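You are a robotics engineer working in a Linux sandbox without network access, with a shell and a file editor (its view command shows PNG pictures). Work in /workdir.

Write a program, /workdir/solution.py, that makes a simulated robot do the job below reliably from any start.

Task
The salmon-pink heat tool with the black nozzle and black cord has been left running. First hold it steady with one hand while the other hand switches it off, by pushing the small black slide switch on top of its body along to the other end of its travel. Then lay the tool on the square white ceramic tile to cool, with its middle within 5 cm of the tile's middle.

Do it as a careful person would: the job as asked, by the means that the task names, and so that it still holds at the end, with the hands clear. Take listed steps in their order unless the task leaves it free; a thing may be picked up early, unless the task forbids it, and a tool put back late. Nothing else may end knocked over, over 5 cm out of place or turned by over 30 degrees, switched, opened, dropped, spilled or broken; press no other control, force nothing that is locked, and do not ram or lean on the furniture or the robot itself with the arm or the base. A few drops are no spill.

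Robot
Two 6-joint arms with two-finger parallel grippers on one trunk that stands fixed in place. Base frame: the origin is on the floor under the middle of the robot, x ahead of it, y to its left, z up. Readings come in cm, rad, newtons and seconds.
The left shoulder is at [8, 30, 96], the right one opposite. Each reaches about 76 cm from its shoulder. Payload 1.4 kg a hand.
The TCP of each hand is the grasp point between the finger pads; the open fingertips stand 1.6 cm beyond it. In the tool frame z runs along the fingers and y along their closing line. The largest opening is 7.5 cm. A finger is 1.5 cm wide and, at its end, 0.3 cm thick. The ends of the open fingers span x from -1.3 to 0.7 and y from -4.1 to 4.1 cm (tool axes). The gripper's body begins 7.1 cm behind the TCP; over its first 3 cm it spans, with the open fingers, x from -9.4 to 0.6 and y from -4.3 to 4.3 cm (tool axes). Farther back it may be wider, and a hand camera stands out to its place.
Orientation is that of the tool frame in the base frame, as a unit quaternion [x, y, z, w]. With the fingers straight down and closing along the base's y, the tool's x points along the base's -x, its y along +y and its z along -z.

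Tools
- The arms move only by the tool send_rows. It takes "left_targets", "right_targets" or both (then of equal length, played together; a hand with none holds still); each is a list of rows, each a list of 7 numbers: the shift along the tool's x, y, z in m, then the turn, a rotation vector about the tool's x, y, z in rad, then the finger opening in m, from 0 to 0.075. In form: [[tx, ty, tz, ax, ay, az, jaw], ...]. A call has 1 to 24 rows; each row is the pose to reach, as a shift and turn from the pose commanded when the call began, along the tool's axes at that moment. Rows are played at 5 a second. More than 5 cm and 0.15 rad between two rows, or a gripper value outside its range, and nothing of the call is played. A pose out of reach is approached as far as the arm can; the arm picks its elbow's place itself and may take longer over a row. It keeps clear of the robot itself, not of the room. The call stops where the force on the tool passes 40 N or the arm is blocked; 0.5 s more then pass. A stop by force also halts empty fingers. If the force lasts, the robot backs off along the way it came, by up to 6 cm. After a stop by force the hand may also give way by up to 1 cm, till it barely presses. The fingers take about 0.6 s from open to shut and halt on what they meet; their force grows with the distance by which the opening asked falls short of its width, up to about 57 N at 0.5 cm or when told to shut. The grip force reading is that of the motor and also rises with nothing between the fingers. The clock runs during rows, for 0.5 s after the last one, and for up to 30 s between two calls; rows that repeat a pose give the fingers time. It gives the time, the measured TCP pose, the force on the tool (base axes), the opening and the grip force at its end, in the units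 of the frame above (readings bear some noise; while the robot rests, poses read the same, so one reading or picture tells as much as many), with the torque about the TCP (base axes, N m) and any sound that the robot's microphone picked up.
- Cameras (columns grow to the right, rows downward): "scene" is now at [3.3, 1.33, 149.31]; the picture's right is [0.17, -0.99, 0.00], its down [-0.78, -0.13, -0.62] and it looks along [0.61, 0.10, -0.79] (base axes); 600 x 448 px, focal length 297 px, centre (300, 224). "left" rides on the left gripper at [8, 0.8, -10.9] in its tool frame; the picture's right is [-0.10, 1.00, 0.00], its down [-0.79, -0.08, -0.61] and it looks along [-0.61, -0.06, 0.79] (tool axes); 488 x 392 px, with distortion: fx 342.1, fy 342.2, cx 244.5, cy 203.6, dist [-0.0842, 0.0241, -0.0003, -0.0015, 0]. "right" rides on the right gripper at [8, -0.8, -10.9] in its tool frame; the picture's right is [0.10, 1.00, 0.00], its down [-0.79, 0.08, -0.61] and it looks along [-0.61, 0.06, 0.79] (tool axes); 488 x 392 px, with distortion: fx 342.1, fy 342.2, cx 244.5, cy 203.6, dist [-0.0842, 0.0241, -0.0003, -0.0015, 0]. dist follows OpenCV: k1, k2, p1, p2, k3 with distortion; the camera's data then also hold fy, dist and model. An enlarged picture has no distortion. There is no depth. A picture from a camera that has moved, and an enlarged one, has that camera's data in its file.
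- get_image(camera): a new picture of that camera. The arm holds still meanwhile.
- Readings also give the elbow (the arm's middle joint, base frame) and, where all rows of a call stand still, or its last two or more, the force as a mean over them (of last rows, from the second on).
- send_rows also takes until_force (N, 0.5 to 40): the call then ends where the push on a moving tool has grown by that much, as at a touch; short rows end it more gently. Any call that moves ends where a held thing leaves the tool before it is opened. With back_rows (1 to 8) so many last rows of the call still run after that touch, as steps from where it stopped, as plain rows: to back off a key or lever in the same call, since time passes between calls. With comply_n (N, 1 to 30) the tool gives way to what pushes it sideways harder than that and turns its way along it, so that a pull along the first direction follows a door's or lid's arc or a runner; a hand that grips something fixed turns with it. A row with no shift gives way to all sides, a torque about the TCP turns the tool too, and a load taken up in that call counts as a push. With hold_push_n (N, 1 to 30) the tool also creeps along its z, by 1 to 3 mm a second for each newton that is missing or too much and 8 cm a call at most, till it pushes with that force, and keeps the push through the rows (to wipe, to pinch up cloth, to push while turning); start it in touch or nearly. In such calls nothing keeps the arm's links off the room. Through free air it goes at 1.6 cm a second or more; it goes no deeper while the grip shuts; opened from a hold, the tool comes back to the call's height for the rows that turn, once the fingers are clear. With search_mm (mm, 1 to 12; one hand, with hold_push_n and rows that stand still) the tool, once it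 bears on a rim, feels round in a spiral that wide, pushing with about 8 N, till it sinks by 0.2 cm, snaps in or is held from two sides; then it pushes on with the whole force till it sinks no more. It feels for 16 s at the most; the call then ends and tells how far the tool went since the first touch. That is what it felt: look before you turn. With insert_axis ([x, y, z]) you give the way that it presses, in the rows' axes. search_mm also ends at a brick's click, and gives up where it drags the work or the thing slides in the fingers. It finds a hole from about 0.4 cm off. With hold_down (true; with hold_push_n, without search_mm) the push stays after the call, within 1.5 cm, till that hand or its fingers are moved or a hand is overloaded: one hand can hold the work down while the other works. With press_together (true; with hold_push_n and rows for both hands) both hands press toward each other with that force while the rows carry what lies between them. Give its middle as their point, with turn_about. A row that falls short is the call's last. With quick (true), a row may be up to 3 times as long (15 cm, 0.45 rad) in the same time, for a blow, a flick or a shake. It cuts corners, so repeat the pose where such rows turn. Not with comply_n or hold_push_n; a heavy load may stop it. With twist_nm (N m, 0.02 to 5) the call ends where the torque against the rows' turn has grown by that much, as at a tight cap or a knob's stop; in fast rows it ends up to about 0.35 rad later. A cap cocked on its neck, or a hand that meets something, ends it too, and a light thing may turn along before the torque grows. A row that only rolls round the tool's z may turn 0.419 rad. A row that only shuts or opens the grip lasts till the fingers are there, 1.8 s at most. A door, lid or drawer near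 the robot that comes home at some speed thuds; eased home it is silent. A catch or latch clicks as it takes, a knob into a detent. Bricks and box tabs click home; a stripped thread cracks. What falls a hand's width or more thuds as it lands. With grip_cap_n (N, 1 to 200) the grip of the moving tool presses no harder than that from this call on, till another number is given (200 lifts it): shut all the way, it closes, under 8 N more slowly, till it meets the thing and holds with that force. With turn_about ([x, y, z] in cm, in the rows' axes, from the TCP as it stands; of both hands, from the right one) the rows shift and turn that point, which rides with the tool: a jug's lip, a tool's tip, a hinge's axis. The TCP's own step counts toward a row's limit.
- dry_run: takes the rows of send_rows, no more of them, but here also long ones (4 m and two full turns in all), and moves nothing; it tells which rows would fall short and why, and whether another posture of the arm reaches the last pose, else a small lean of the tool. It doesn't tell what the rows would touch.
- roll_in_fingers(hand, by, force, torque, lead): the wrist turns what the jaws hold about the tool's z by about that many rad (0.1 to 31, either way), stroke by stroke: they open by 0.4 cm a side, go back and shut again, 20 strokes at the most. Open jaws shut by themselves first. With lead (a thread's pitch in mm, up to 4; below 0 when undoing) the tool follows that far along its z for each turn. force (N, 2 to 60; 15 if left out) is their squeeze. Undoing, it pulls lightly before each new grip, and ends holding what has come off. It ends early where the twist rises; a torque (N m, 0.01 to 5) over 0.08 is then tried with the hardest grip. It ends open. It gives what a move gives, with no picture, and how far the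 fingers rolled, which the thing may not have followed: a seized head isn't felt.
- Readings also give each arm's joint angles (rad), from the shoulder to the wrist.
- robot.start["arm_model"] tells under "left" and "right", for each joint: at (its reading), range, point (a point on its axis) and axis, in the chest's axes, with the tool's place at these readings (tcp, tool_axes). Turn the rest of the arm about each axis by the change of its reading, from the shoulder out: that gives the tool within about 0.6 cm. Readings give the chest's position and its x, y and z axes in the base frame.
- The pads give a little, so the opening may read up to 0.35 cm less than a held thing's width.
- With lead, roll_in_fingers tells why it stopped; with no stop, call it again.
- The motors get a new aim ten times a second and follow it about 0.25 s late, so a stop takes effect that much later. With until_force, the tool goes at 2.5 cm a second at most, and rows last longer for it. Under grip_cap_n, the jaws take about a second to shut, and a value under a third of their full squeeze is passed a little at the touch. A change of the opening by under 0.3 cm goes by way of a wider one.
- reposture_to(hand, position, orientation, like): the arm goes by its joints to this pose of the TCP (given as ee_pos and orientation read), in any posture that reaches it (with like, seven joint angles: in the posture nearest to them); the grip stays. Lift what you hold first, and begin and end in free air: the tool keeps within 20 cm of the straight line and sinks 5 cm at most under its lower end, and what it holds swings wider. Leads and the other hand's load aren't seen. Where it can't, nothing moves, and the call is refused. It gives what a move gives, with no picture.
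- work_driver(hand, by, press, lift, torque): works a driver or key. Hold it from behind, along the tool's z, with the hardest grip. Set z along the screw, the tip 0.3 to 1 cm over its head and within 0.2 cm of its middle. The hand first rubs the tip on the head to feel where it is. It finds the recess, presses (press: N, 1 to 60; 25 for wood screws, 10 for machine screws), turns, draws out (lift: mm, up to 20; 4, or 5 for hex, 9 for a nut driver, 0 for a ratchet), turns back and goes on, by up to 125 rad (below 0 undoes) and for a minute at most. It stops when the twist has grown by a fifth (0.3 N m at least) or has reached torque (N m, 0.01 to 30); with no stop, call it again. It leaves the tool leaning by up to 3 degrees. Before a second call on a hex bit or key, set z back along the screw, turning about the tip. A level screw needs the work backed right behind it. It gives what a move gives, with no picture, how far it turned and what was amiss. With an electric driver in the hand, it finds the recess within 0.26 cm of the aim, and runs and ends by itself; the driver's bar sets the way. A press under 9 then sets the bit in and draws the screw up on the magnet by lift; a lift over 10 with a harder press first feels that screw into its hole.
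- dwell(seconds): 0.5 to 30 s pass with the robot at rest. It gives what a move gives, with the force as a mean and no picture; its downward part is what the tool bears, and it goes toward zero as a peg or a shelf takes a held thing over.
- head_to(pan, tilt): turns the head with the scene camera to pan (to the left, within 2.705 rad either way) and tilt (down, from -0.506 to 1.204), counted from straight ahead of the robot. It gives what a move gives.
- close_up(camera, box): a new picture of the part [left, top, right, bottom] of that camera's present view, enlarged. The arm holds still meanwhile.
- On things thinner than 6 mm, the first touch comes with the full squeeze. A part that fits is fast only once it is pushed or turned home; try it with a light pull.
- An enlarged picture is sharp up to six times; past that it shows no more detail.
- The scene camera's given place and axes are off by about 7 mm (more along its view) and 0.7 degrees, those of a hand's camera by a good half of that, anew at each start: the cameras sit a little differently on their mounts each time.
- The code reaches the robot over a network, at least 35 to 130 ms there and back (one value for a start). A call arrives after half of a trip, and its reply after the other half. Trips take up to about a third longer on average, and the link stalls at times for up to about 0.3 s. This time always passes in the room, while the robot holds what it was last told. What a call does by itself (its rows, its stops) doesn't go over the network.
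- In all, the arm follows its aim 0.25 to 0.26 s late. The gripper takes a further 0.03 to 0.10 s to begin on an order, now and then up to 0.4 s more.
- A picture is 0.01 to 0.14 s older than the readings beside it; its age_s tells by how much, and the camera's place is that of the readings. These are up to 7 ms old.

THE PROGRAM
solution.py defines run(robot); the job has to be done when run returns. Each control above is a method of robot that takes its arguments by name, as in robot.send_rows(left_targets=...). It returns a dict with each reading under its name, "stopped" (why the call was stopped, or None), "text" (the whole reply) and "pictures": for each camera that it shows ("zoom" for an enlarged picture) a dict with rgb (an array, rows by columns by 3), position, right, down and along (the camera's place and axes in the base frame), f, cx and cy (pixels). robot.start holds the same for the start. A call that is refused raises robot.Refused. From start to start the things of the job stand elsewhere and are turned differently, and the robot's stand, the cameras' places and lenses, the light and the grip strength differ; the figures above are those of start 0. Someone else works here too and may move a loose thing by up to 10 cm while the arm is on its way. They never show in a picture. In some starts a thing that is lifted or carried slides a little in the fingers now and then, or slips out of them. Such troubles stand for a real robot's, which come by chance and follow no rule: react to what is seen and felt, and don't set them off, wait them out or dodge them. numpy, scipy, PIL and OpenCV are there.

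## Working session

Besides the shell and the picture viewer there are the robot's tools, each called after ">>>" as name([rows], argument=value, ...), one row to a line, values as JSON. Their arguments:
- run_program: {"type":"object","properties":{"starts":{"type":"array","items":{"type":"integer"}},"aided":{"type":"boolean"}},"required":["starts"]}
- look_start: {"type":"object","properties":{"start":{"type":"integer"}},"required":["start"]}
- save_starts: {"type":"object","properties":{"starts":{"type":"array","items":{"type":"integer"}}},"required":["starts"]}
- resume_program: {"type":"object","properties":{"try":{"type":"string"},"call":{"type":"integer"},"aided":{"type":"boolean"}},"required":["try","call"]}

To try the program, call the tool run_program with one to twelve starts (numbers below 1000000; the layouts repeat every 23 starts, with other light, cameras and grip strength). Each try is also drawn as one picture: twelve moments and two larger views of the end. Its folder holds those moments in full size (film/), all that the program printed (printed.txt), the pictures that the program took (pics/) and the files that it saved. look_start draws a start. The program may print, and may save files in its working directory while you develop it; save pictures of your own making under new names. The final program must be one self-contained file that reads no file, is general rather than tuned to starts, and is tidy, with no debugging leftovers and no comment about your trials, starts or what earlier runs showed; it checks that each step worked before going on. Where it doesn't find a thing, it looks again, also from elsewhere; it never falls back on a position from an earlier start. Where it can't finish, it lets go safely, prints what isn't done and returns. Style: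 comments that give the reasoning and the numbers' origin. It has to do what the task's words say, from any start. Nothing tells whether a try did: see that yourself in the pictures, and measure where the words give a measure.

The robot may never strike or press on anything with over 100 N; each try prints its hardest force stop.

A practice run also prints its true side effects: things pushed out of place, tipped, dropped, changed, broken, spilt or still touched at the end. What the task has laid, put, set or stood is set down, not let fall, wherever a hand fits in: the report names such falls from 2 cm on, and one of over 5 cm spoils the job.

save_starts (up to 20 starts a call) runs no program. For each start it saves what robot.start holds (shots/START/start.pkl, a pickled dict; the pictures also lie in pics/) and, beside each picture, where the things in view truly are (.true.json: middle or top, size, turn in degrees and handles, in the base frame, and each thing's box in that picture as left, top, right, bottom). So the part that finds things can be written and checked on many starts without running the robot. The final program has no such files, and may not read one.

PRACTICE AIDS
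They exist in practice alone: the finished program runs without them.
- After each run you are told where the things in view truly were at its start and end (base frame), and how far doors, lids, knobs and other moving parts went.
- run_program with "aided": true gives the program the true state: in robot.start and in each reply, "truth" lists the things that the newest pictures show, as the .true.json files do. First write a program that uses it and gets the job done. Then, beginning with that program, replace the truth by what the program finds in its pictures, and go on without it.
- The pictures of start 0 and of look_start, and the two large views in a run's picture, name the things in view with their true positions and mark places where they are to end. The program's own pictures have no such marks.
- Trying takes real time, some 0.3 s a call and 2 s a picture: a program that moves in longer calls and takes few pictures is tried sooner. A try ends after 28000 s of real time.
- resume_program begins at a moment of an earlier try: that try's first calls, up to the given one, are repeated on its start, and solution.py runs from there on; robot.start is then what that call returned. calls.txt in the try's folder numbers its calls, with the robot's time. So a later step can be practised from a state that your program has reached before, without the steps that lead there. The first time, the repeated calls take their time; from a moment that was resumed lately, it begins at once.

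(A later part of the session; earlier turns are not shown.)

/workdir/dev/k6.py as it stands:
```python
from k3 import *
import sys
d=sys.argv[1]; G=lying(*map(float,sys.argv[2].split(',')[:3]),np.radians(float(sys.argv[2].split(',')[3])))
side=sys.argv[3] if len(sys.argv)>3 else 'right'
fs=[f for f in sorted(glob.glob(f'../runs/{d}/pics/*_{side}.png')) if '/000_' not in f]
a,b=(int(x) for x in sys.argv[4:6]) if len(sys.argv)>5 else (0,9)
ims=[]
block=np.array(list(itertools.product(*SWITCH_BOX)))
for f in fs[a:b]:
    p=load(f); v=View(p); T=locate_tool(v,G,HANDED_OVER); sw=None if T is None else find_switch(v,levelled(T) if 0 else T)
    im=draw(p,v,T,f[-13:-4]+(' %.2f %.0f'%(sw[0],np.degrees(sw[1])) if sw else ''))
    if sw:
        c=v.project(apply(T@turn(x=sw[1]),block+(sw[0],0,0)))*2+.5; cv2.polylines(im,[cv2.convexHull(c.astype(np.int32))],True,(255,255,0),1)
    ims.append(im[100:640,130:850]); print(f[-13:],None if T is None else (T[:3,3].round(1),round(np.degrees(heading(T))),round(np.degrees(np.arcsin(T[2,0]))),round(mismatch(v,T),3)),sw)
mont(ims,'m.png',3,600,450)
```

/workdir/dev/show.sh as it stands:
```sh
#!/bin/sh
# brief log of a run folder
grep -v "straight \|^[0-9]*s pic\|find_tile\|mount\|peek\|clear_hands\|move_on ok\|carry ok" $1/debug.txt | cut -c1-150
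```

>>> run_program(starts=[24,25,28,30], aided=true)

```text
start 24: the program ran to its end; ended at 133 s after 97 calls; force stops 0; side effects: none; picture: runs/017_start24/film.png
truly, at the start (base frame, cm): craft heat tool middle [54.2, 18.4, 78.4], turned 35.0 degrees; drying tile top [69.3, -4.4, 76.7], turned 93.0 degrees; printed box card middle [59.3, 38.0, 76.2], turned -108.0 degrees; pale paper offcut middle [63.2, 33.8, 76.0], its own corners [[63.2, 35.7, 76.0], [62.3, 32.6, 76.0], [63.3, 32.2, 76.0], [63.9, 34.8, 76.0]], 100% lying open; kraft paper offcut middle [64.0, 34.0, 76.0], its own corners [[63.4, 35.8, 76.0], [62.9, 32.5, 76.0], [64.8, 32.1, 76.0], [65.1, 35.6, 76.0]], 100% lying open; white paper sliver middle [64.4, 36.1, 76.2], its own corners [[63.7, 36.5, 76.3], [63.4, 36.2, 76.3], [65.2, 35.5, 76.2], [65.3, 36.0, 76.2]], 100% lying open; kraft paper offcut middle [64.4, 37.5, 76.2], its own corners [[63.5, 38.3, 76.2], [63.7, 37.5, 76.2], [65.2, 36.1, 76.2], [65.2, 37.9, 76.2]], 100% lying open; red painted card middle [72.7, 36.7, 77.0], turned -4.0 degrees; dyed paper sheet middle [74.4, 32.3, 77.0], its own corners [[68.9, 33.5, 76.5], [70.5, 28.4, 76.5], [80.0, 31.2, 77.6], [78.2, 36.1, 77.5]], 100% lying open; ceramic drying tile middle [69.3, -4.4, 76.3], turned 93.0 degrees; red tape runner middle [81.9, 32.0, 76.6], turned -90.0 degrees; grey craft mat middle [70.0, 60.0, 76.1], turned -90.0 degrees
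truly, at the end (base frame, cm): craft heat tool middle [68.9, -3.2, 79.2], turned 38.0 degrees; heat tool switch middle [70.4, -2.2, 81.9], slid to 0.0 (shut 0.0, open 0.9); printed box card middle [59.3, 38.0, 76.2], turned -108.0 degrees; dyed paper strip middle [68.9, 44.4, 76.5], its own corners [[65.6, 42.4, 76.7], [66.6, 40.9, 76.9], [72.3, 46.5, 76.2], [72.3, 46.5, 76.2]], 100% lying open
truly, parts that move: heat tool switch slides from 0 (shut) to 9 (open) mm: 9 at the start, -0 to 9 on the way, 0 at the end
The left hand takes the tool.
The tool is switched off.
The right hand takes the tool.
Done: the heat tool is off and lies on the tile.

start 25: the program ran to its end; ended at 111 s after 87 calls; force stops 0; side effects: none; picture: runs/017_start25/film.png
truly, at the start (base frame, cm): craft heat tool middle [55.4, 8.7, 78.4], turned 0.0 degrees; drying tile top [54.3, -9.1, 76.7], turned 72.0 degrees; ceramic drying tile middle [54.3, -9.1, 76.3], turned 72.0 degrees; printed box card middle [64.3, 38.0, 76.2], turned -108.0 degrees; pale paper offcut middle [68.2, 33.8, 76.0], its own corners [[68.2, 35.7, 76.0], [67.3, 32.6, 76.0], [68.3, 32.2, 76.0], [68.9, 34.8, 76.0]], 100% lying open; kraft paper offcut middle [69.0, 34.0, 76.0], its own corners [[68.4, 35.8, 76.0], [67.9, 32.5, 76.0], [69.8, 32.1, 76.0], [70.1, 35.6, 76.0]], 100% lying open; white paper sliver middle [69.4, 36.1, 76.2], its own corners [[68.7, 36.5, 76.3], [68.4, 36.2, 76.3], [70.2, 35.5, 76.2], [70.3, 36.0, 76.2]], 100% lying open; kraft paper offcut middle [69.4, 37.5, 76.2], its own corners [[68.5, 38.3, 76.2], [68.7, 37.5, 76.2], [70.2, 36.1, 76.2], [70.2, 37.9, 76.2]], 100% lying open; dyed paper strip middle [73.9, 44.4, 76.5], its own corners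 [[70.6, 42.4, 76.7], [71.6, 40.9, 76.9], [77.3, 46.5, 76.2], [77.3, 46.5, 76.2]], 100% lying open; red painted card middle [77.7, 36.7, 77.0], turned -4.0 degrees; dyed paper sheet middle [79.4, 32.3, 77.0], its own corners [[73.9, 33.5, 76.5], [75.5, 28.4, 76.5], [85.0, 31.2, 77.6], [83.2, 36.1, 77.5]], 100% lying open
truly, at the end (base frame, cm): craft heat tool middle [53.3, -8.1, 79.2], turned 26.0 degrees; heat tool switch middle [55.0, -7.4, 81.9], slid to 0.0 (shut 0.0, open 0.9); drying tile top [54.3, -9.1, 76.7], turned 71.0 degrees; printed box card middle [64.3, 38.0, 76.2], turned -108.0 degrees; ceramic drying tile middle [54.3, -9.1, 76.3], turned 71.0 degrees
truly, parts that move: heat tool switch slides from 0 (shut) to 9 (open) mm: 9 at the start, -0 to 9 on the way, 0 at the end
The left hand takes the tool.
The tool is switched off.
Done: the heat tool is off and lies on the tile.

start 28: the program ran to its end; ended at 145 s after 108 calls; force stops 0; side effects: none; picture: runs/017_start28/film.png
truly, at the start (base frame, cm): craft heat tool middle [57.5, 20.2, 78.4], turned -1.0 degrees; drying tile top [49.4, -6.7, 76.7], turned 172.0 degrees; printed box card middle [59.3, 43.0, 76.2], turned -108.0 degrees; ceramic drying tile middle [49.4, -6.7, 76.3], turned 172.0 degrees; pale paper offcut middle [63.2, 38.8, 76.0], its own corners [[63.2, 40.7, 76.0], [62.3, 37.6, 76.0], [63.3, 37.2, 76.0], [63.9, 39.8, 76.0]], 100% lying open; kraft paper offcut middle [64.0, 39.0, 76.0], its own corners [[63.4, 40.8, 76.0], [62.9, 37.5, 76.0], [64.8, 37.1, 76.0], [65.1, 40.6, 76.0]], 100% lying open; white paper sliver middle [64.4, 41.1, 76.2], its own corners [[63.7, 41.5, 76.3], [63.4, 41.2, 76.3], [65.2, 40.5, 76.2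], [65.3, 41.0, 76.2]], 100% lying open; red painted card middle [72.7, 41.7, 77.0], turned -4.0 degrees; dyed paper sheet middle [74.4, 37.3, 77.0], its own corners [[68.9, 38.5, 76.5], [70.5, 33.4, 76.5], [80.0, 36.2, 77.6], [78.2, 41.1, 77.5]], 100% lying open; red tape runner middle [81.9, 37.0, 76.6], turned -90.0 degrees; glue bottle middle [71.6, 58.5, 78.1], turned 143.0 degrees
truly, at the end (base frame, cm): craft heat tool middle [49.8, -6.9, 79.2], turned 22.0 degrees; heat tool switch middle [51.5, -6.2, 81.9], slid to -0.0 (shut 0.0, open 0.9); drying tile top [49.4, -6.7, 76.7], turned 172.0 degrees; printed box card middle [59.3, 43.0, 76.2], turned -108.0 degrees; ceramic drying tile middle [49.4, -6.7, 76.3], turned 172.0 degrees; dyed paper strip middle [68.9, 49.4, 76.5], its own corners [[65.6, 47.4, 76.7], [66.6, 45.9, 76.9], [72.3, 51.5, 76.2], [72.3, 51.5, 76.2]], 100% lying open
truly, parts that move: heat tool switch slides from 0 (shut) to 9 (open) mm: 9 at the start, -0 to 9 on the way, -0 at the end
The left hand takes the tool.
Setback: the left arm stopped: stopped in row 4 (left hand): the held thing left the tool; the commanded pose is now the measured one.
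The left hand takes the tool.
The tool is switched off.
Done: the heat tool is off and lies on the tile.

start 30: the program ran to its end; ended at 139 s after 95 calls; force stops 0; side effects: none; picture: runs/017_start30/film.png
truly, at the start (base frame, cm): craft heat tool middle [59.5, 16.0, 78.4], turned 49.0 degrees; drying tile top [59.0, -10.1, 76.7], turned 111.0 degrees; printed box card middle [64.3, 38.0, 76.2], turned -108.0 degrees; ceramic drying tile middle [59.0, -10.1, 76.3], turned 111.0 degrees; pale paper offcut middle [68.2, 33.8, 76.0], its own corners [[68.2, 35.7, 76.0], [67.3, 32.6, 76.0], [68.3, 32.2, 76.0], [68.9, 34.8, 76.0]], 100% lying open; kraft paper offcut middle [69.0, 34.0, 76.0], its own corners [[68.4, 35.8, 76.0], [67.9, 32.5, 76.0], [69.8, 32.1, 76.0], [70.1, 35.6, 76.0]], 100% lying open; white paper sliver middle [69.4, 36.1, 76.2], its own corners [[68.7, 36.5, 76.3], [68.4, 36.2, 76.3], [70.2, 35.5, 76.2], [70.3, 36.0, 76.2]], 100% lying open; kraft paper offcut middle [69.4, 37.5, 76.2], its own corners [[68.5, 38.3, 76.2], [68.7, 37.5, 76.2], [70.2, 36.1, 76.2], [70.2, 37.9, 76.2]], 100% lying open; dyed paper strip middle [73.9, 44.4, 76.5], its own corners [[70.6, 42.4, 76.7], [71.6, 40.9, 76.9], [77.3, 46.5, 76.2], [77.3, 46.5, 76.2]], 100% lying open; red painted card middle [77.7, 36.7, 77.0], turned -4.0 degrees; dyed paper sheet middle [79.4, 32.3, 77.0], its own corners [[73.9, 33.5, 76.5], [75.5, 28.4, 76.5], [85.0, 31.2, 77.6], [83.2, 36.1, 77.5]], 100% lying open; wide paper strip middle [76.8, 45.2, 76.2], its own corners [[68.6, 48.1, 76.2], [68.1, 45.0, 76.2], [85.3, 42.4, 76.2], [85.2, 45.4, 76.2]], 100% lying open
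truly, at the end (base frame, cm): craft heat tool middle [58.0, -9.2, 79.2], turned 78.0 degrees; heat tool switch middle [58.4, -7.4, 81.9], slid to -0.0 (shut 0.0, open 0.9); drying tile top [59.0, -10.1, 76.7], turned 111.0 degrees; printed box card middle [64.3, 38.0, 76.2], turned -108.0 degrees; ceramic drying tile middle [59.0, -10.1, 76.3], turned 111.0 degrees
truly, parts that move: heat tool switch slides from 0 (shut) to 9 (open) mm: 9 at the start, -0 to 9 on the way, -0 at the end
The left hand takes the tool.
Setback: the left arm stopped: stopped in row 7 (left hand): the held thing left the tool; the commanded pose is now the measured one.
The left hand takes the tool.
The tool is switched off.
Done: the heat tool is off and lies on the tile.
```

```bash
cd /workdir; for s in 24 25 28 30; do echo == $s; dev/show.sh runs/017_start$s | grep -v "locate_tool\|survey ok"; done; grep -B6 -A3 "left the tool" runs/017_start28/debug.txt runs/017_start30/debug.txt -h | cut -c1-120 | head -40
```

```text
== 24
12s find_switch (0.96, 0)
12s choose_grasp left[N x6 l5 r-20]
28s take ok (54.1,18.5,78.1 y34 t0)
28s choose_place ('(48.1,15.5,78.1 y34 t0)', True)
40s set_down ok (48.3,15.6,78.0 y33 t0)
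47s choose_push <b30 l40 s-90>
53s find_switch (1.24, 0)
60s landing True [0.27 0.11 2.4 ] [-0.75 -0.11 -0.  ] False
60s land_fingertips (48.5,15.9,79.0 y37 t0) tip[0.27 0.11 2.4 ]
64s 46 send_rows None ['heard: click']
78s switch_off ok (48.3,15.6,78.0 y33 t0)
78s choose_place ('None', False)
89s find_switch (1.92, 0)
89s choose_grasp right[N x-2 l50 r-10]
105s take ok (49.2,15.8,79.1 y36 t0)
105s choose_place ('(68.5,-3.5,79.1 y40 t0)', False)
120s set_down ok (69.0,-3.1,79.4 y40 t0)
132s find_switch (1.92, 4)
== 25
11s find_switch (1.04, 0)
11s choose_grasp left[N x6 l30 r-20]
27s take ok (55.2,8.3,77.9 y3 t0)
27s choose_place ('None', True)
35s choose_push <b45 l50 s-105>
43s find_switch (1.96, -3)
48s landing True [2.66 0.61 2.68] [-2.42 -0.61 -0.  ] False
55s landing True [ 1.55 -0.19  2.74] [-1.31  0.19 -0.  ] False
62s landing True [-0.41 -0.2   2.66] [ 0.65  0.2  -0.  ] False
62s land_fingertips (55.7,8.5,75.7 y-1 t0) tip[-0.41 -0.2   2.66]
71s 57 send_rows None ['heard: click']
83s switch_off ok (55.2,8.3,77.9 y3 t0)
83s choose_place ('(52.8,-8.1,79.1 y30 t0)', False)
97s set_down ok (53.5,-8.2,78.7 y30 t0)
110s find_switch (2.04, 3)
== 28
12s find_switch (1.0, 1)
12s choose_grasp left[N x6 l25 r-20]
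27s take ok (57.6,20.4,78.1 y-4 t0)
27s choose_place ('(54.6,17.4,78.1 y-4 t0)', True)
34s 20 send_rows stopped in row 4 (left hand): the held thing left the tool; the commanded pose is now the measured one []
34s carry SETBACK the left arm stopped: stopped in row 4 (left hand): the held thing left the tool; the commanded pose is now the measured one
34s move_on SETBACK the left arm stopped: stopped in row 4 (left hand): the held thing left the tool; the commanded pose is now the measured one
44s find_switch (1.0, 1)
44s choose_grasp left[N x6 l25 r-20]
58s take ok (54.2,18.1,78.1 y-4 t0)
58s choose_place ('None', True)
68s choose_push <b45 l50 s-105>
75s find_switch (1.08, 3)
82s landing True [-0.4   0.42  2.36] [-0.24 -0.42  0.  ] False
95s landing True [-0.67  0.16  2.37] [ 0.03 -0.16  0.  ] False
95s land_fingertips (54.4,18.5,78.9 y-5 t0) tip[-0.67  0.16  2.37]
102s 76 send_rows None ['heard: click']
115s switch_off ok (54.2,18.1,78.1 y-4 t0)
115s choose_place ('(49.5,-6.2,79.1 y20 t0)', False)
131s set_down ok (49.9,-6.3,78.5 y20 t0)
144s find_switch (2.0, 2)
== 30
12s find_switch (1.08, 0)
12s choose_grasp left[N x6 l10 r-20]
29s take ok (59.8,16.0,77.9 y51 t0)
29s choose_place ('(44.8,10.0,77.9 y51 t0)', True)
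36s 20 send_rows stopped in row 7 (left hand): the held thing left the tool; the commanded pose is now the measured one []
36s carry SETBACK the left arm stopped: stopped in row 7 (left hand): the held thing left the tool; the commanded pose is now the measured one
36s move_on SETBACK the left arm stopped: stopped in row 7 (left hand): the held thing left the tool; the commanded pose is now the measured one
46s find_switch (1.08, 3)
46s choose_grasp left[N x6 l-10 r-20]
61s take ok (54.9,14.9,78.1 y51 t0)
61s choose_place ('(51.9,11.9,78.1 y51 t0)', True)
72s set_down ok (52.4,11.8,78.4 y51 t0)
77s choose_push <b15 l40 s-90>
84s find_switch (1.04, 4)
90s landing True [-0.14  0.06  2.38] [-0.54 -0.06  0.  ] False
90s land_fingertips (52.4,12.2,79.2 y46 t0) tip[-0.14  0.06  2.38]
95s 64 send_rows None ['heard: click']
108s switch_off ok (52.4,11.8,78.4 y51 t0)
108s choose_place ('(58.1,-9.3,79.1 y80 t0)', False)
124s set_down ok (58.6,-9.4,79.0 y80 t0)
137s find_switch (2.0, 2)
26s straight left at[63.6 20.3 78.9] err[-0.2  0.2  0.5] 0deg w7.5
27s take ok (57.6,20.4,78.1 y-4 t0)
27s pic 18 ['zoom']  T[57.5, 20.1, 78.4] y-2.0 t0 sw0.9
27s find_tile (49.5,-6.4,76.7 y-6 t0)
27s choose_place ('(54.6,17.4,78.1 y-4 t0)', True)
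32s straight left at[62.7 20.5 80.5] err[-0.9  0.2 -2.8] 3deg w4.87
34s 20 send_rows stopped in row 4 (left hand): the held thing left the tool; the commanded pose is now the measured one 
34s straight SETBACK the left arm stopped: stopped in row 4 (left hand): the held thing left the tool; the commanded pos
34s carry SETBACK the left arm stopped: stopped in row 4 (left hand): the held thing left the tool; the commanded pose i
34s move_on SETBACK the left arm stopped: stopped in row 4 (left hand): the held thing left the tool; the commanded pose
35s straight left at[60.  17.6 83. ] err[ 0.  0. -0.] 0deg w0.0
38s straight left at[59.2 20.1 88.7] err[-0.2 -0.1 -1.4] 1deg w7.46
43s clear_hands ok (54.6,17.4,78.1 y-4 t0)
--
27s straight left at[63.6 20.8 78.7] err[ 0.1 -0.2  0.7] 0deg w7.51
29s take ok (59.8,16.0,77.9 y51 t0)
29s pic 18 ['zoom']  T[59.5, 16.0, 78.4] y48.0 t0 sw0.9
29s find_tile (57.3,-11.3,76.7 y-69 t0)
29s choose_place ('(44.8,10.0,77.9 y51 t0)', True)
33s straight left at[62.4 21.  80.3] err[-0.9  0.2 -2.7] 3deg w4.86
36s 20 send_rows stopped in row 7 (left hand): the held thing left the tool; the commanded pose is now the measured one 
36s straight SETBACK the left arm stopped: stopped in row 7 (left hand): the held thing left the tool; the commanded pos
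36s carry SETBACK the left arm stopped: stopped in row 7 (left hand): the held thing left the tool; the commanded pose i
36s move_on SETBACK the left arm stopped: stopped in row 7 (left hand): the held thing left the tool; the commanded pose
37s straight left at[55.6 18.1 83.1] err[-0.  0.  0.] 0deg w0.0
40s straight left at[53.2 18.7 89.6] err[ 0.  -0.2 -0.6] 1deg w7.48
45s clear_hands ok (52.3,13.0,77.9 y51 t0)
```

>>> run_program(starts=[32,33,35,38], aided=true)

```text
start 32: the program ran to its end; ended at 119 s after 87 calls; force stops 0; side effects: none; picture: runs/018_start32/film.png
truly, at the start (base frame, cm): craft heat tool middle [59.8, 17.2, 78.4], turned 31.0 degrees; drying tile top [48.1, -11.4, 76.7], turned -120.0 degrees; ceramic drying tile middle [48.1, -11.4, 76.3], turned -120.0 degrees; printed box card middle [59.3, 38.0, 76.2], turned -108.0 degrees; pale paper offcut middle [63.2, 33.8, 76.0], its own corners [[63.2, 35.7, 76.0], [62.3, 32.6, 76.0], [63.3, 32.2, 76.0], [63.9, 34.8, 76.0]], 100% lying open; kraft paper offcut middle [64.0, 34.0, 76.0], its own corners [[63.4, 35.8, 76.0], [62.9, 32.5, 76.0], [64.8, 32.1, 76.0], [65.1, 35.6, 76.0]], 100% lying open; white paper sliver middle [64.4, 36.1, 76.2], its own corners [[63.7, 36.5, 76.3], [63.4, 36.2, 76.3], [65.2, 35.5, 76.2], [65.3, 36.0, 76.2]], 100% lying open; kraft paper offcut middle [64.4, 37.5, 76.2], its own corners [[63.5, 38.3, 76.2], [63.7, 37.5, 76.2], [65.2, 36.1, 76.2], [65.2, 37.9, 76.2]], 100% lying open; red painted card middle [72.7, 36.7, 77.0], turned -4.0 degrees; dyed paper sheet middle [74.4, 32.3, 77.0], its own corners [[68.9, 33.5, 76.5], [70.5, 28.4, 76.5], [80.0, 31.2, 77.6], [78.2, 36.1, 77.5]], 100% lying open; wide paper strip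 middle [71.8, 45.2, 76.2], its own corners [[63.6, 48.1, 76.2], [63.1, 45.0, 76.2], [80.3, 42.4, 76.2], [80.2, 45.4, 76.2]], 100% lying open; glue bottle middle [71.6, 53.5, 78.1], turned 143.0 degrees; red tape runner middle [81.9, 32.0, 76.6], turned -90.0 degrees; grey craft mat middle [70.0, 60.0, 76.1], turned -90.0 degrees
truly, at the end (base frame, cm): craft heat tool middle [49.0, -11.7, 79.2], turned 52.0 degrees; heat tool switch middle [50.1, -10.3, 81.9], slid to 0.0 (shut 0.0, open 0.9); drying tile top [48.1, -11.4, 76.7], turned -120.0 degrees; ceramic drying tile middle [48.1, -11.4, 76.3], turned -120.0 degrees; printed box card middle [59.3, 38.0, 76.2], turned -108.0 degrees; pale paper offcut middle [63.2, 33.8, 76.0], its own corners [[63.2, 35.7, 76.0], [62.3, 32.6, 76.0], [63.3, 32.2, 76.0], [63.9, 34.8, 76.0]], 100% lying open; kraft paper offcut middle [64.4, 37.5, 76.2], its own corners [[63.5, 38.3, 76.2], [63.7, 37.5, 76.2], [65.2, 36.1, 76.2], [65.2, 37.9, 76.2]], 100% lying open; white paper sliver middle [64.4, 36.1, 76.2], its own corners [[63.7, 36.5, 76.3], [63.4, 36.2, 76.3], [65.2, 35.5, 76.2], [65.3, 36.0, 76.2]], 100% lying open; kraft paper offcut middle [64.0, 34.0, 76.0], its own corners [[63.4, 35.8, 76.0], [62.9, 32.5, 76.0], [64.8, 32.1, 76.0], [65.1, 35.6, 76.0]], 100% lying open; dyed paper strip middle [68.9, 44.4, 76.5], its own corners [[65.6, 42.4, 76.7], [66.6, 40.9, 76.9], [72.3, 46.5, 76.2], [72.3, 46.5, 76.2]], 100% lying open; dyed paper strip middle [70.9, 47.1, 76.3], its own corners [[65.6, 45.4, 76.2], [66.2, 44.2, 76.3], [76.1, 48.5, 76.4], [75.7, 50.1, 76.3]], 100% lying open
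truly, parts that move: heat tool switch slides from 0 (shut) to 9 (open) mm: 9 at the start, 0 to 9 on the way, 0 at the end
The left hand takes the tool.
The tool is switched off.
Done: the heat tool is off and lies on the tile.

start 33: the program ran to its end; ended at 108 s after 79 calls; force stops 0; side effects: none; picture: runs/018_start33/film.png
truly, at the start (base frame, cm): craft heat tool middle [45.3, 1.3, 78.4], turned -95.0 degrees; drying tile top [59.0, -14.6, 76.7], turned 168.0 degrees; printed box card middle [54.3, 33.0, 76.2], turned -108.0 degrees; pale paper offcut middle [58.2, 28.8, 76.0], its own corners [[58.2, 30.7, 76.0], [57.3, 27.6, 76.0], [58.3, 27.2, 76.0], [58.9, 29.8, 76.0]], 100% lying open; kraft paper offcut middle [59.0, 29.0, 76.0], its own corners [[58.4, 30.8, 76.0], [57.9, 27.5, 76.0], [59.8, 27.1, 76.0], [60.1, 30.6, 76.0]], 100% lying open; white paper sliver middle [59.4, 31.1, 76.2], its own corners [[58.7, 31.5, 76.3], [58.4, 31.2, 76.3], [60.2, 30.5, 76.2], [60.3, 31.0, 76.2]], 100% lying open; kraft paper offcut middle [59.4, 32.5, 76.2], its own corners [[58.5, 33.3, 76.2], [58.7, 32.5, 76.2], [60.2, 31.1, 76.2], [60.2, 32.9, 76.2]], 100% lying open; ceramic drying tile middle [59.0, -14.6, 76.3], turned 168.0 degrees; dyed paper strip middle [63.9, 39.4, 76.5], its own corners [[60.6, 37.4, 76.7], [61.6, 35.9, 76.9], [67.3, 41.5, 76.2], [67.3, 41.5, 76.2]], 100% lying open; red painted card middle [67.7, 31.7, 77.0], turned -4.0 degrees; wide paper strip middle [66.8, 40.2, 76.2], its own corners [[58.6, 43.1, 76.2], [58.1, 40.0, 76.2], [75.3, 37.4, 76.2], [75.2, 40.4, 76.2]], 100% lying open; dyed paper sheet middle [69.4, 27.3, 77.0], its own corners [[63.9, 28.5, 76.5], [65.5, 23.4, 76.5], [75.0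, 26.2, 77.6], [73.2, 31.1, 77.5]], 100% lying open; dyed paper strip middle [67.3, 41.6, 76.3], its own corners [[69.0, 44.9, 76.2], [64.2, 39.3, 76.5], [65.4, 38.1, 76.5], [70.4, 44.0, 76.2]], 100% lying open; dyed paper strip middle [69.6, 42.0, 76.2], its own corners [[71.7, 46.1, 76.2], [66.1, 38.9, 76.2], [67.6, 37.8, 76.2], [73.0, 45.2, 76.2]], 100% lying open; grey craft mat middle [65.0, 55.0, 76.1], turned -90.0 degrees; bent metal straw middle [75.3, 49.3, 91.3], turned -70.0 degrees
truly, at the end (base frame, cm): craft heat tool middle [58.8, -14.4, 79.2], turned -92.0 degrees; heat tool switch middle [58.8, -16.2, 81.9], slid to 0.0 (shut 0.0, open 0.9); drying tile top [59.0, -14.6, 76.7], turned 168.0 degrees; printed box card middle [54.3, 33.0, 76.2], turned -108.0 degrees; dyed paper strip middle [63.9, 39.4, 76.5], its own corners [[60.6, 37.4, 76.7], [61.6, 35.9, 76.9], [67.3, 41.5, 76.2], [67.3, 41.5, 76.2]], 100% lying open; ceramic drying tile middle [59.0, -14.6, 76.3], turned 168.0 degrees; dyed paper strip middle [65.9, 42.1, 76.3], its own corners [[60.6, 40.4, 76.2], [61.2, 39.2, 76.3], [71.1, 43.5, 76.4], [70.7, 45.1, 76.3]], 100% lying open; glue bottle middle [66.6, 48.5, 78.1], turned 143.0 degrees; grey craft mat middle [65.0, 55.0, 76.1], turned -90.0 degrees; wide paper strip middle [66.8, 40.2, 76.2], its own corners [[58.6, 43.1, 76.2], [58.1, 40.0, 76.2], [75.3, 37.4, 76.2], [75.2, 40.4, 76.2]], 100% lying open; dyed paper strip middle [67.3, 41.6, 76.3], its own corners [[69.0, 44.9, 76.2], [64.2, 39.3, 76.5], [65.4, 38.1, 76.5], [70.4, 44.0, 76.2]], 100% lying open; bread tile middle [63.8, 60.8, 76.2], turned -91.0 degrees; inner tile left flap middle [63.9, 64.3, 76.3], turned to 16.1 degrees (shut 180.0, open 0.0); red painted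 card middle [67.7, 31.7, 77.0], turned -4.0 degrees; dyed paper strip middle [69.6, 42.0, 76.2], its own corners [[71.7, 46.1, 76.2], [66.1, 38.9, 76.2], [67.6, 37.8, 76.2], [73.0, 45.2, 76.2]], 100% lying open; bent metal straw middle [75.3, 49.3, 91.3], turned -70.0 degrees
truly, parts that move: inner tile left flap turns from 180 (shut) to 0 (open) degrees: 16.1 at the start, 16.1 to 16.1 on the way, 16.1 at the end; heat tool switch slides from 0 (shut) to 9 (open) mm: 9 at the start, -0 to 9 on the way, 0 at the end; inner tile right flap turns from 180 (shut) to 0 (open) degrees: 28.1 at the start, 28.1 to 28.1 on the way, 28.1 at the end; inner tile bottom flap turns from 180 (shut) to 0 (open) degrees: 12.1 at the start, 12.1 to 12.1 on the way, 12.1 at the end
The right hand takes the tool.
The tool is switched off.
Done: the heat tool is off and lies on the tile.

start 35: the program ran to its end; ended at 152 s after 107 calls; force stops 0; side effects: none; picture: runs/018_start35/film.png
truly, at the start (base frame, cm): craft heat tool middle [57.0, 24.3, 78.4], turned -18.0 degrees; heat tool switch middle [57.8, 24.0, 81.2], slid to 0.9 (shut 0.0, open 0.9); drying tile top [67.8, -3.3, 76.7], turned -13.0 degrees; printed box card middle [59.3, 43.0, 76.2], turned -108.0 degrees; pale paper offcut middle [63.2, 38.8, 76.0], its own corners [[63.2, 40.7, 76.0], [62.3, 37.6, 76.0], [63.3, 37.2, 76.0], [63.9, 39.8, 76.0]], 100% lying open; kraft paper offcut middle [64.0, 39.0, 76.0], its own corners [[63.4, 40.8, 76.0], [62.9, 37.5, 76.0], [64.8, 37.1, 76.0], [65.1, 40.6, 76.0]], 100% lying open; red painted card middle [72.7, 41.7, 77.0], turned -4.0 degrees; dyed paper sheet middle [74.4, 37.3, 77.0], its own corners [[68.9, 38.5, 76.5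], [70.5, 33.4, 76.5], [80.0, 36.2, 77.6], [78.2, 41.1, 77.5]], 100% lying open; wide paper strip middle [71.8, 50.2, 76.2], its own corners [[63.6, 53.1, 76.2], [63.1, 50.0, 76.2], [80.3, 47.4, 76.2], [80.2, 50.4, 76.2]], 100% lying open; ceramic drying tile middle [67.8, -3.3, 76.3], turned -13.0 degrees; red tape runner middle [81.9, 37.0, 76.6], turned -90.0 degrees
truly, at the end (base frame, cm): craft heat tool middle [68.1, -3.0, 79.1], turned 10.0 degrees; heat tool switch middle [69.9, -2.7, 81.9], slid to 0.0 (shut 0.0, open 0.9); drying tile top [67.8, -3.3, 76.7], turned -13.0 degrees; printed box card middle [59.3, 43.0, 76.2], turned -108.0 degrees; kraft paper offcut middle [64.0, 39.0, 76.0], its own corners [[63.4, 40.8, 76.0], [62.9, 37.5, 76.0], [64.8, 37.1, 76.0], [65.1, 40.6, 76.0]], 100% lying open; dyed paper strip middle [68.9, 49.4, 76.5], its own corners [[65.6, 47.4, 76.7], [66.6, 45.9, 76.9], [72.3, 51.5, 76.2], [72.3, 51.5, 76.2]], 100% lying open
truly, parts that move: heat tool switch slides from 0 (shut) to 9 (open) mm: 9 at the start, -0 to 9 on the way, 0 at the end
The left hand takes the tool.
The tool is switched off.
The right hand takes the tool.
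Done: the heat tool is off and lies on the tile.

start 38: the program ran to its end; ended at 119 s after 87 calls; force stops 0; side effects: none; picture: runs/018_start38/film.png
truly, at the start (base frame, cm): craft heat tool middle [53.3, 13.8, 78.4], turned -173.0 degrees; heat tool switch middle [52.4, 13.7, 81.2], slid to 0.9 (shut 0.0, open 0.9); drying tile top [67.5, -8.2, 76.7], turned -170.0 degrees; printed box card middle [59.3, 33.0, 76.2], turned -108.0 degrees; pale paper offcut middle [63.2, 28.8, 76.0], its own corners [[63.2, 30.7, 76.0], [62.3, 27.6, 76.0], [63.3, 27.2, 76.0], [63.9, 29.8, 76.0]], 100% lying open; kraft paper offcut middle [64.0, 29.0, 76.0], its own corners [[63.4, 30.8, 76.0], [62.9, 27.5, 76.0], [64.8, 27.1, 76.0], [65.1, 30.6, 76.0]], 100% lying open; white paper sliver middle [64.4, 31.1, 76.2], its own corners [[63.7, 31.5, 76.3], [63.4, 31.2, 76.3], [65.2, 30.5, 76.2], [65.3, 31.0, 76.2]], 100% lying open; kraft paper offcut middle [64.4, 32.5, 76.2], its own corners [[63.5, 33.3, 76.2], [63.7, 32.5, 76.2], [65.2, 31.1, 76.2], [65.2, 32.9, 76.2]], 100% lying open; dyed paper strip middle [68.9, 39.4, 76.5], its own corners [[65.6, 37.4, 76.7], [66.6, 35.9, 76.9], [72.3, 41.5, 76.2], [72.3, 41.5, 76.2]], 100% lying open; red painted card middle [72.7, 31.7, 77.0], turned -4.0 degrees; dyed paper strip middle [70.9, 42.1, 76.3], its own corners [[65.6, 40.4, 76.2], [66.2, 39.2, 76.3], [76.1, 43.5, 76.4], [75.7, 45.1, 76.3]], 100% lying open; wide paper strip middle [71.8, 40.2, 76.2], its own corners [[63.6, 43.1, 76.2], [63.1, 40.0, 76.2], [80.3, 37.4, 76.2], [80.2, 40.4, 76.2]], 100% lying open; dyed paper sheet middle [74.4, 27.3, 77.0], its own corners [[68.9, 28.5, 76.5], [70.5, 23.4, 76.5], [80.0, 26.2, 77.6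], [78.2, 31.1, 77.5]], 100% lying open; dyed paper strip middle [72.3, 41.6, 76.3], its own corners [[74.0, 44.9, 76.2], [69.2, 39.3, 76.5], [70.4, 38.1, 76.5], [75.4, 44.0, 76.2]], 100% lying open; ceramic drying tile middle [67.5, -8.2, 76.3], turned -170.0 degrees; dyed paper strip middle [74.6, 42.0, 76.2], its own corners [[76.7, 46.1, 76.2], [71.1, 38.9, 76.2], [72.6, 37.8, 76.2], [78.0, 45.2, 76.2]], 100% lying open
truly, at the end (base frame, cm): craft heat tool middle [68.0, -8.9, 79.2], turned -113.0 degrees; heat tool switch middle [67.3, -10.6, 81.9], slid to 0.0 (shut 0.0, open 0.9); drying tile top [67.5, -8.2, 76.7], turned -170.0 degrees; printed box card middle [59.3, 33.0, 76.2], turned -108.0 degrees; kraft paper offcut middle [64.0, 29.0, 76.0], its own corners [[63.4, 30.8, 76.0], [62.9, 27.5, 76.0], [64.8, 27.1, 76.0], [65.1, 30.6, 76.0]], 100% lying open; inner tile bottom flap middle [65.2, 60.9, 76.3], turned to 12.1 degrees (shut 180.0, open 0.0); dyed paper strip middle [68.9, 39.4, 76.5], its own corners [[65.6, 37.4, 76.7], [66.6, 35.9, 76.9], [72.3, 41.5, 76.2], [72.3, 41.5, 76.2]], 100% lying open
truly, parts that move: heat tool switch slides from 0 (shut) to 9 (open) mm: 9 at the start, -0 to 9 on the way, 0 at the end; inner tile bottom flap turns from 180 (shut) to 0 (open) degrees: 12.1 at the start, 12.1 to 12.1 on the way, 12.1 at the end; inner tile right flap turns from 180 (shut) to 0 (open) degrees: 28.1 at the start, 28.1 to 28.1 on the way, 28.1 at the end
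The right hand takes the tool.
The tool is switched off.
Setback: the right arm stopped: stopped in row 6 (right hand): the held thing left the tool; the commanded pose is now the measured one.
The right hand takes the tool.
Done: the heat tool is off and lies on the tile.
```

```bash
cd /workdir; for s in 32 33 35 38; do echo == $s; dev/show.sh runs/018_start$s | grep "landing\|find_switch\|choose_push\|SETB" | cut -c1-90; done; grep "locate_tool\| pic .*right" runs/017_start25/debug.txt; cd dev; OMP_NUM_THREADS=1 python3 k6.py 017_start25 55.2,8.3,77.9,3 right 1 7
```

```text
== 32
12s find_switch (1.08, 0)
46s choose_push <b45 l50 s-105>
53s find_switch (1.52, 1)
59s landing True [1.13 0.52 2.5 ] [-1.33 -0.52 -0.  ] False
71s landing True [ 0.19 -0.06  2.54] [-0.39  0.06 -0.  ] False
79s find_switch (2.2, -2)
118s find_switch (2.08, 1)
== 33
12s find_switch (1.2, 0)
33s choose_push <b15 l40 s90>
40s find_switch (1.12, -3)
47s landing True [-0.35  0.64  2.35] [-0.25 -0.64  0.  ] False
60s landing True [-0.56 -0.06  2.39] [-0.04  0.06  0.  ] False
106s find_switch (2.08, -1)
== 35
12s find_switch (1.0, 0)
49s choose_push <b45 l50 s-105>
57s find_switch (1.68, 1)
63s landing True [0.38 0.15 2.41] [-0.42 -0.15 -0.  ] False
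107s find_switch (1.88, 1)
150s find_switch (2.0, 1)
== 38
11s find_switch (0.96, -1)
31s choose_push <b90 l50 s75>
37s find_switch (0.88, 1)
43s landing True [-1.    0.12  2.36] [ 0.16 -0.12  0.  ] False
71s carry SETBACK the right arm stopped: stopped in row 6 (right hand): the held thing lef
71s move_on SETBACK the right arm stopped: stopped in row 6 (right hand): the held thing l
80s find_switch (2.0, 11)
117s find_switch (2.0, -2)
11s locate_tool (57.0,9.2,78.4 y1 t1) mm0.016
21s locate_tool (55.2,8.3,78.0 y3 t-2) mm0.012
32s pic 22 ['right']  T[55.4, 8.6, 78.4] y0.0 t0 sw0.9
34s pic 24 ['right']  T[55.4, 8.6, 78.4] y0.0 t0 sw0.9
41s pic 29 ['right']  T[55.5, 8.6, 78.4] y0.0 t0 sw0.9
41s locate_tool (56.0,7.4,75.8 y-2 t-4) mm0.008
43s pic 31 ['right']  T[55.5, 8.6, 78.4] y0.0 t0 sw0.9
43s locate_tool (57.1,8.5,74.8 y-0 t-6) mm0.029
48s pic 36 ['right']  T[55.6, 8.7, 78.4] y0.0 t0 sw0.8
55s pic 42 ['right']  T[55.6, 8.7, 78.4] y0.0 t0 sw0.89
62s pic 48 ['right']  T[55.6, 8.7, 78.4] y0.0 t0 sw0.9
110s locate_tool (54.0,-8.7,78.3 y27 t2) mm0.013
029_right.png (array([53.9,  5.8, 77. ]), -1, -1, np.float64(0.014)) (0.7200000000000002, 0.08897315446226028)
036_right.png (array([55.7,  7.3, 76.1]), -2, -4, np.float64(0.008)) (1.1200000000000003, -0.06689626408435174)
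038_right.png (array([56.6,  8.4, 75.2]), 0, -6, np.float64(0.028)) (1.8400000000000003, 0.009552604215486676)
044_right.png (array([56.5,  8.2, 76.6]), -2, -4, np.float64(0.026)) (0.4000000000000001, -0.4326369071619883)
051_right.png (array([56.3,  8.3, 76.1]), -1, -9, np.float64(0.01)) (2.3200000000000007, 0.017744568195944083)
059_right.png (array([56.3,  8.2, 76. ]), -1, -8, np.float64(0.009)) (2.0800000000000005, -0.07778169717325562)
```

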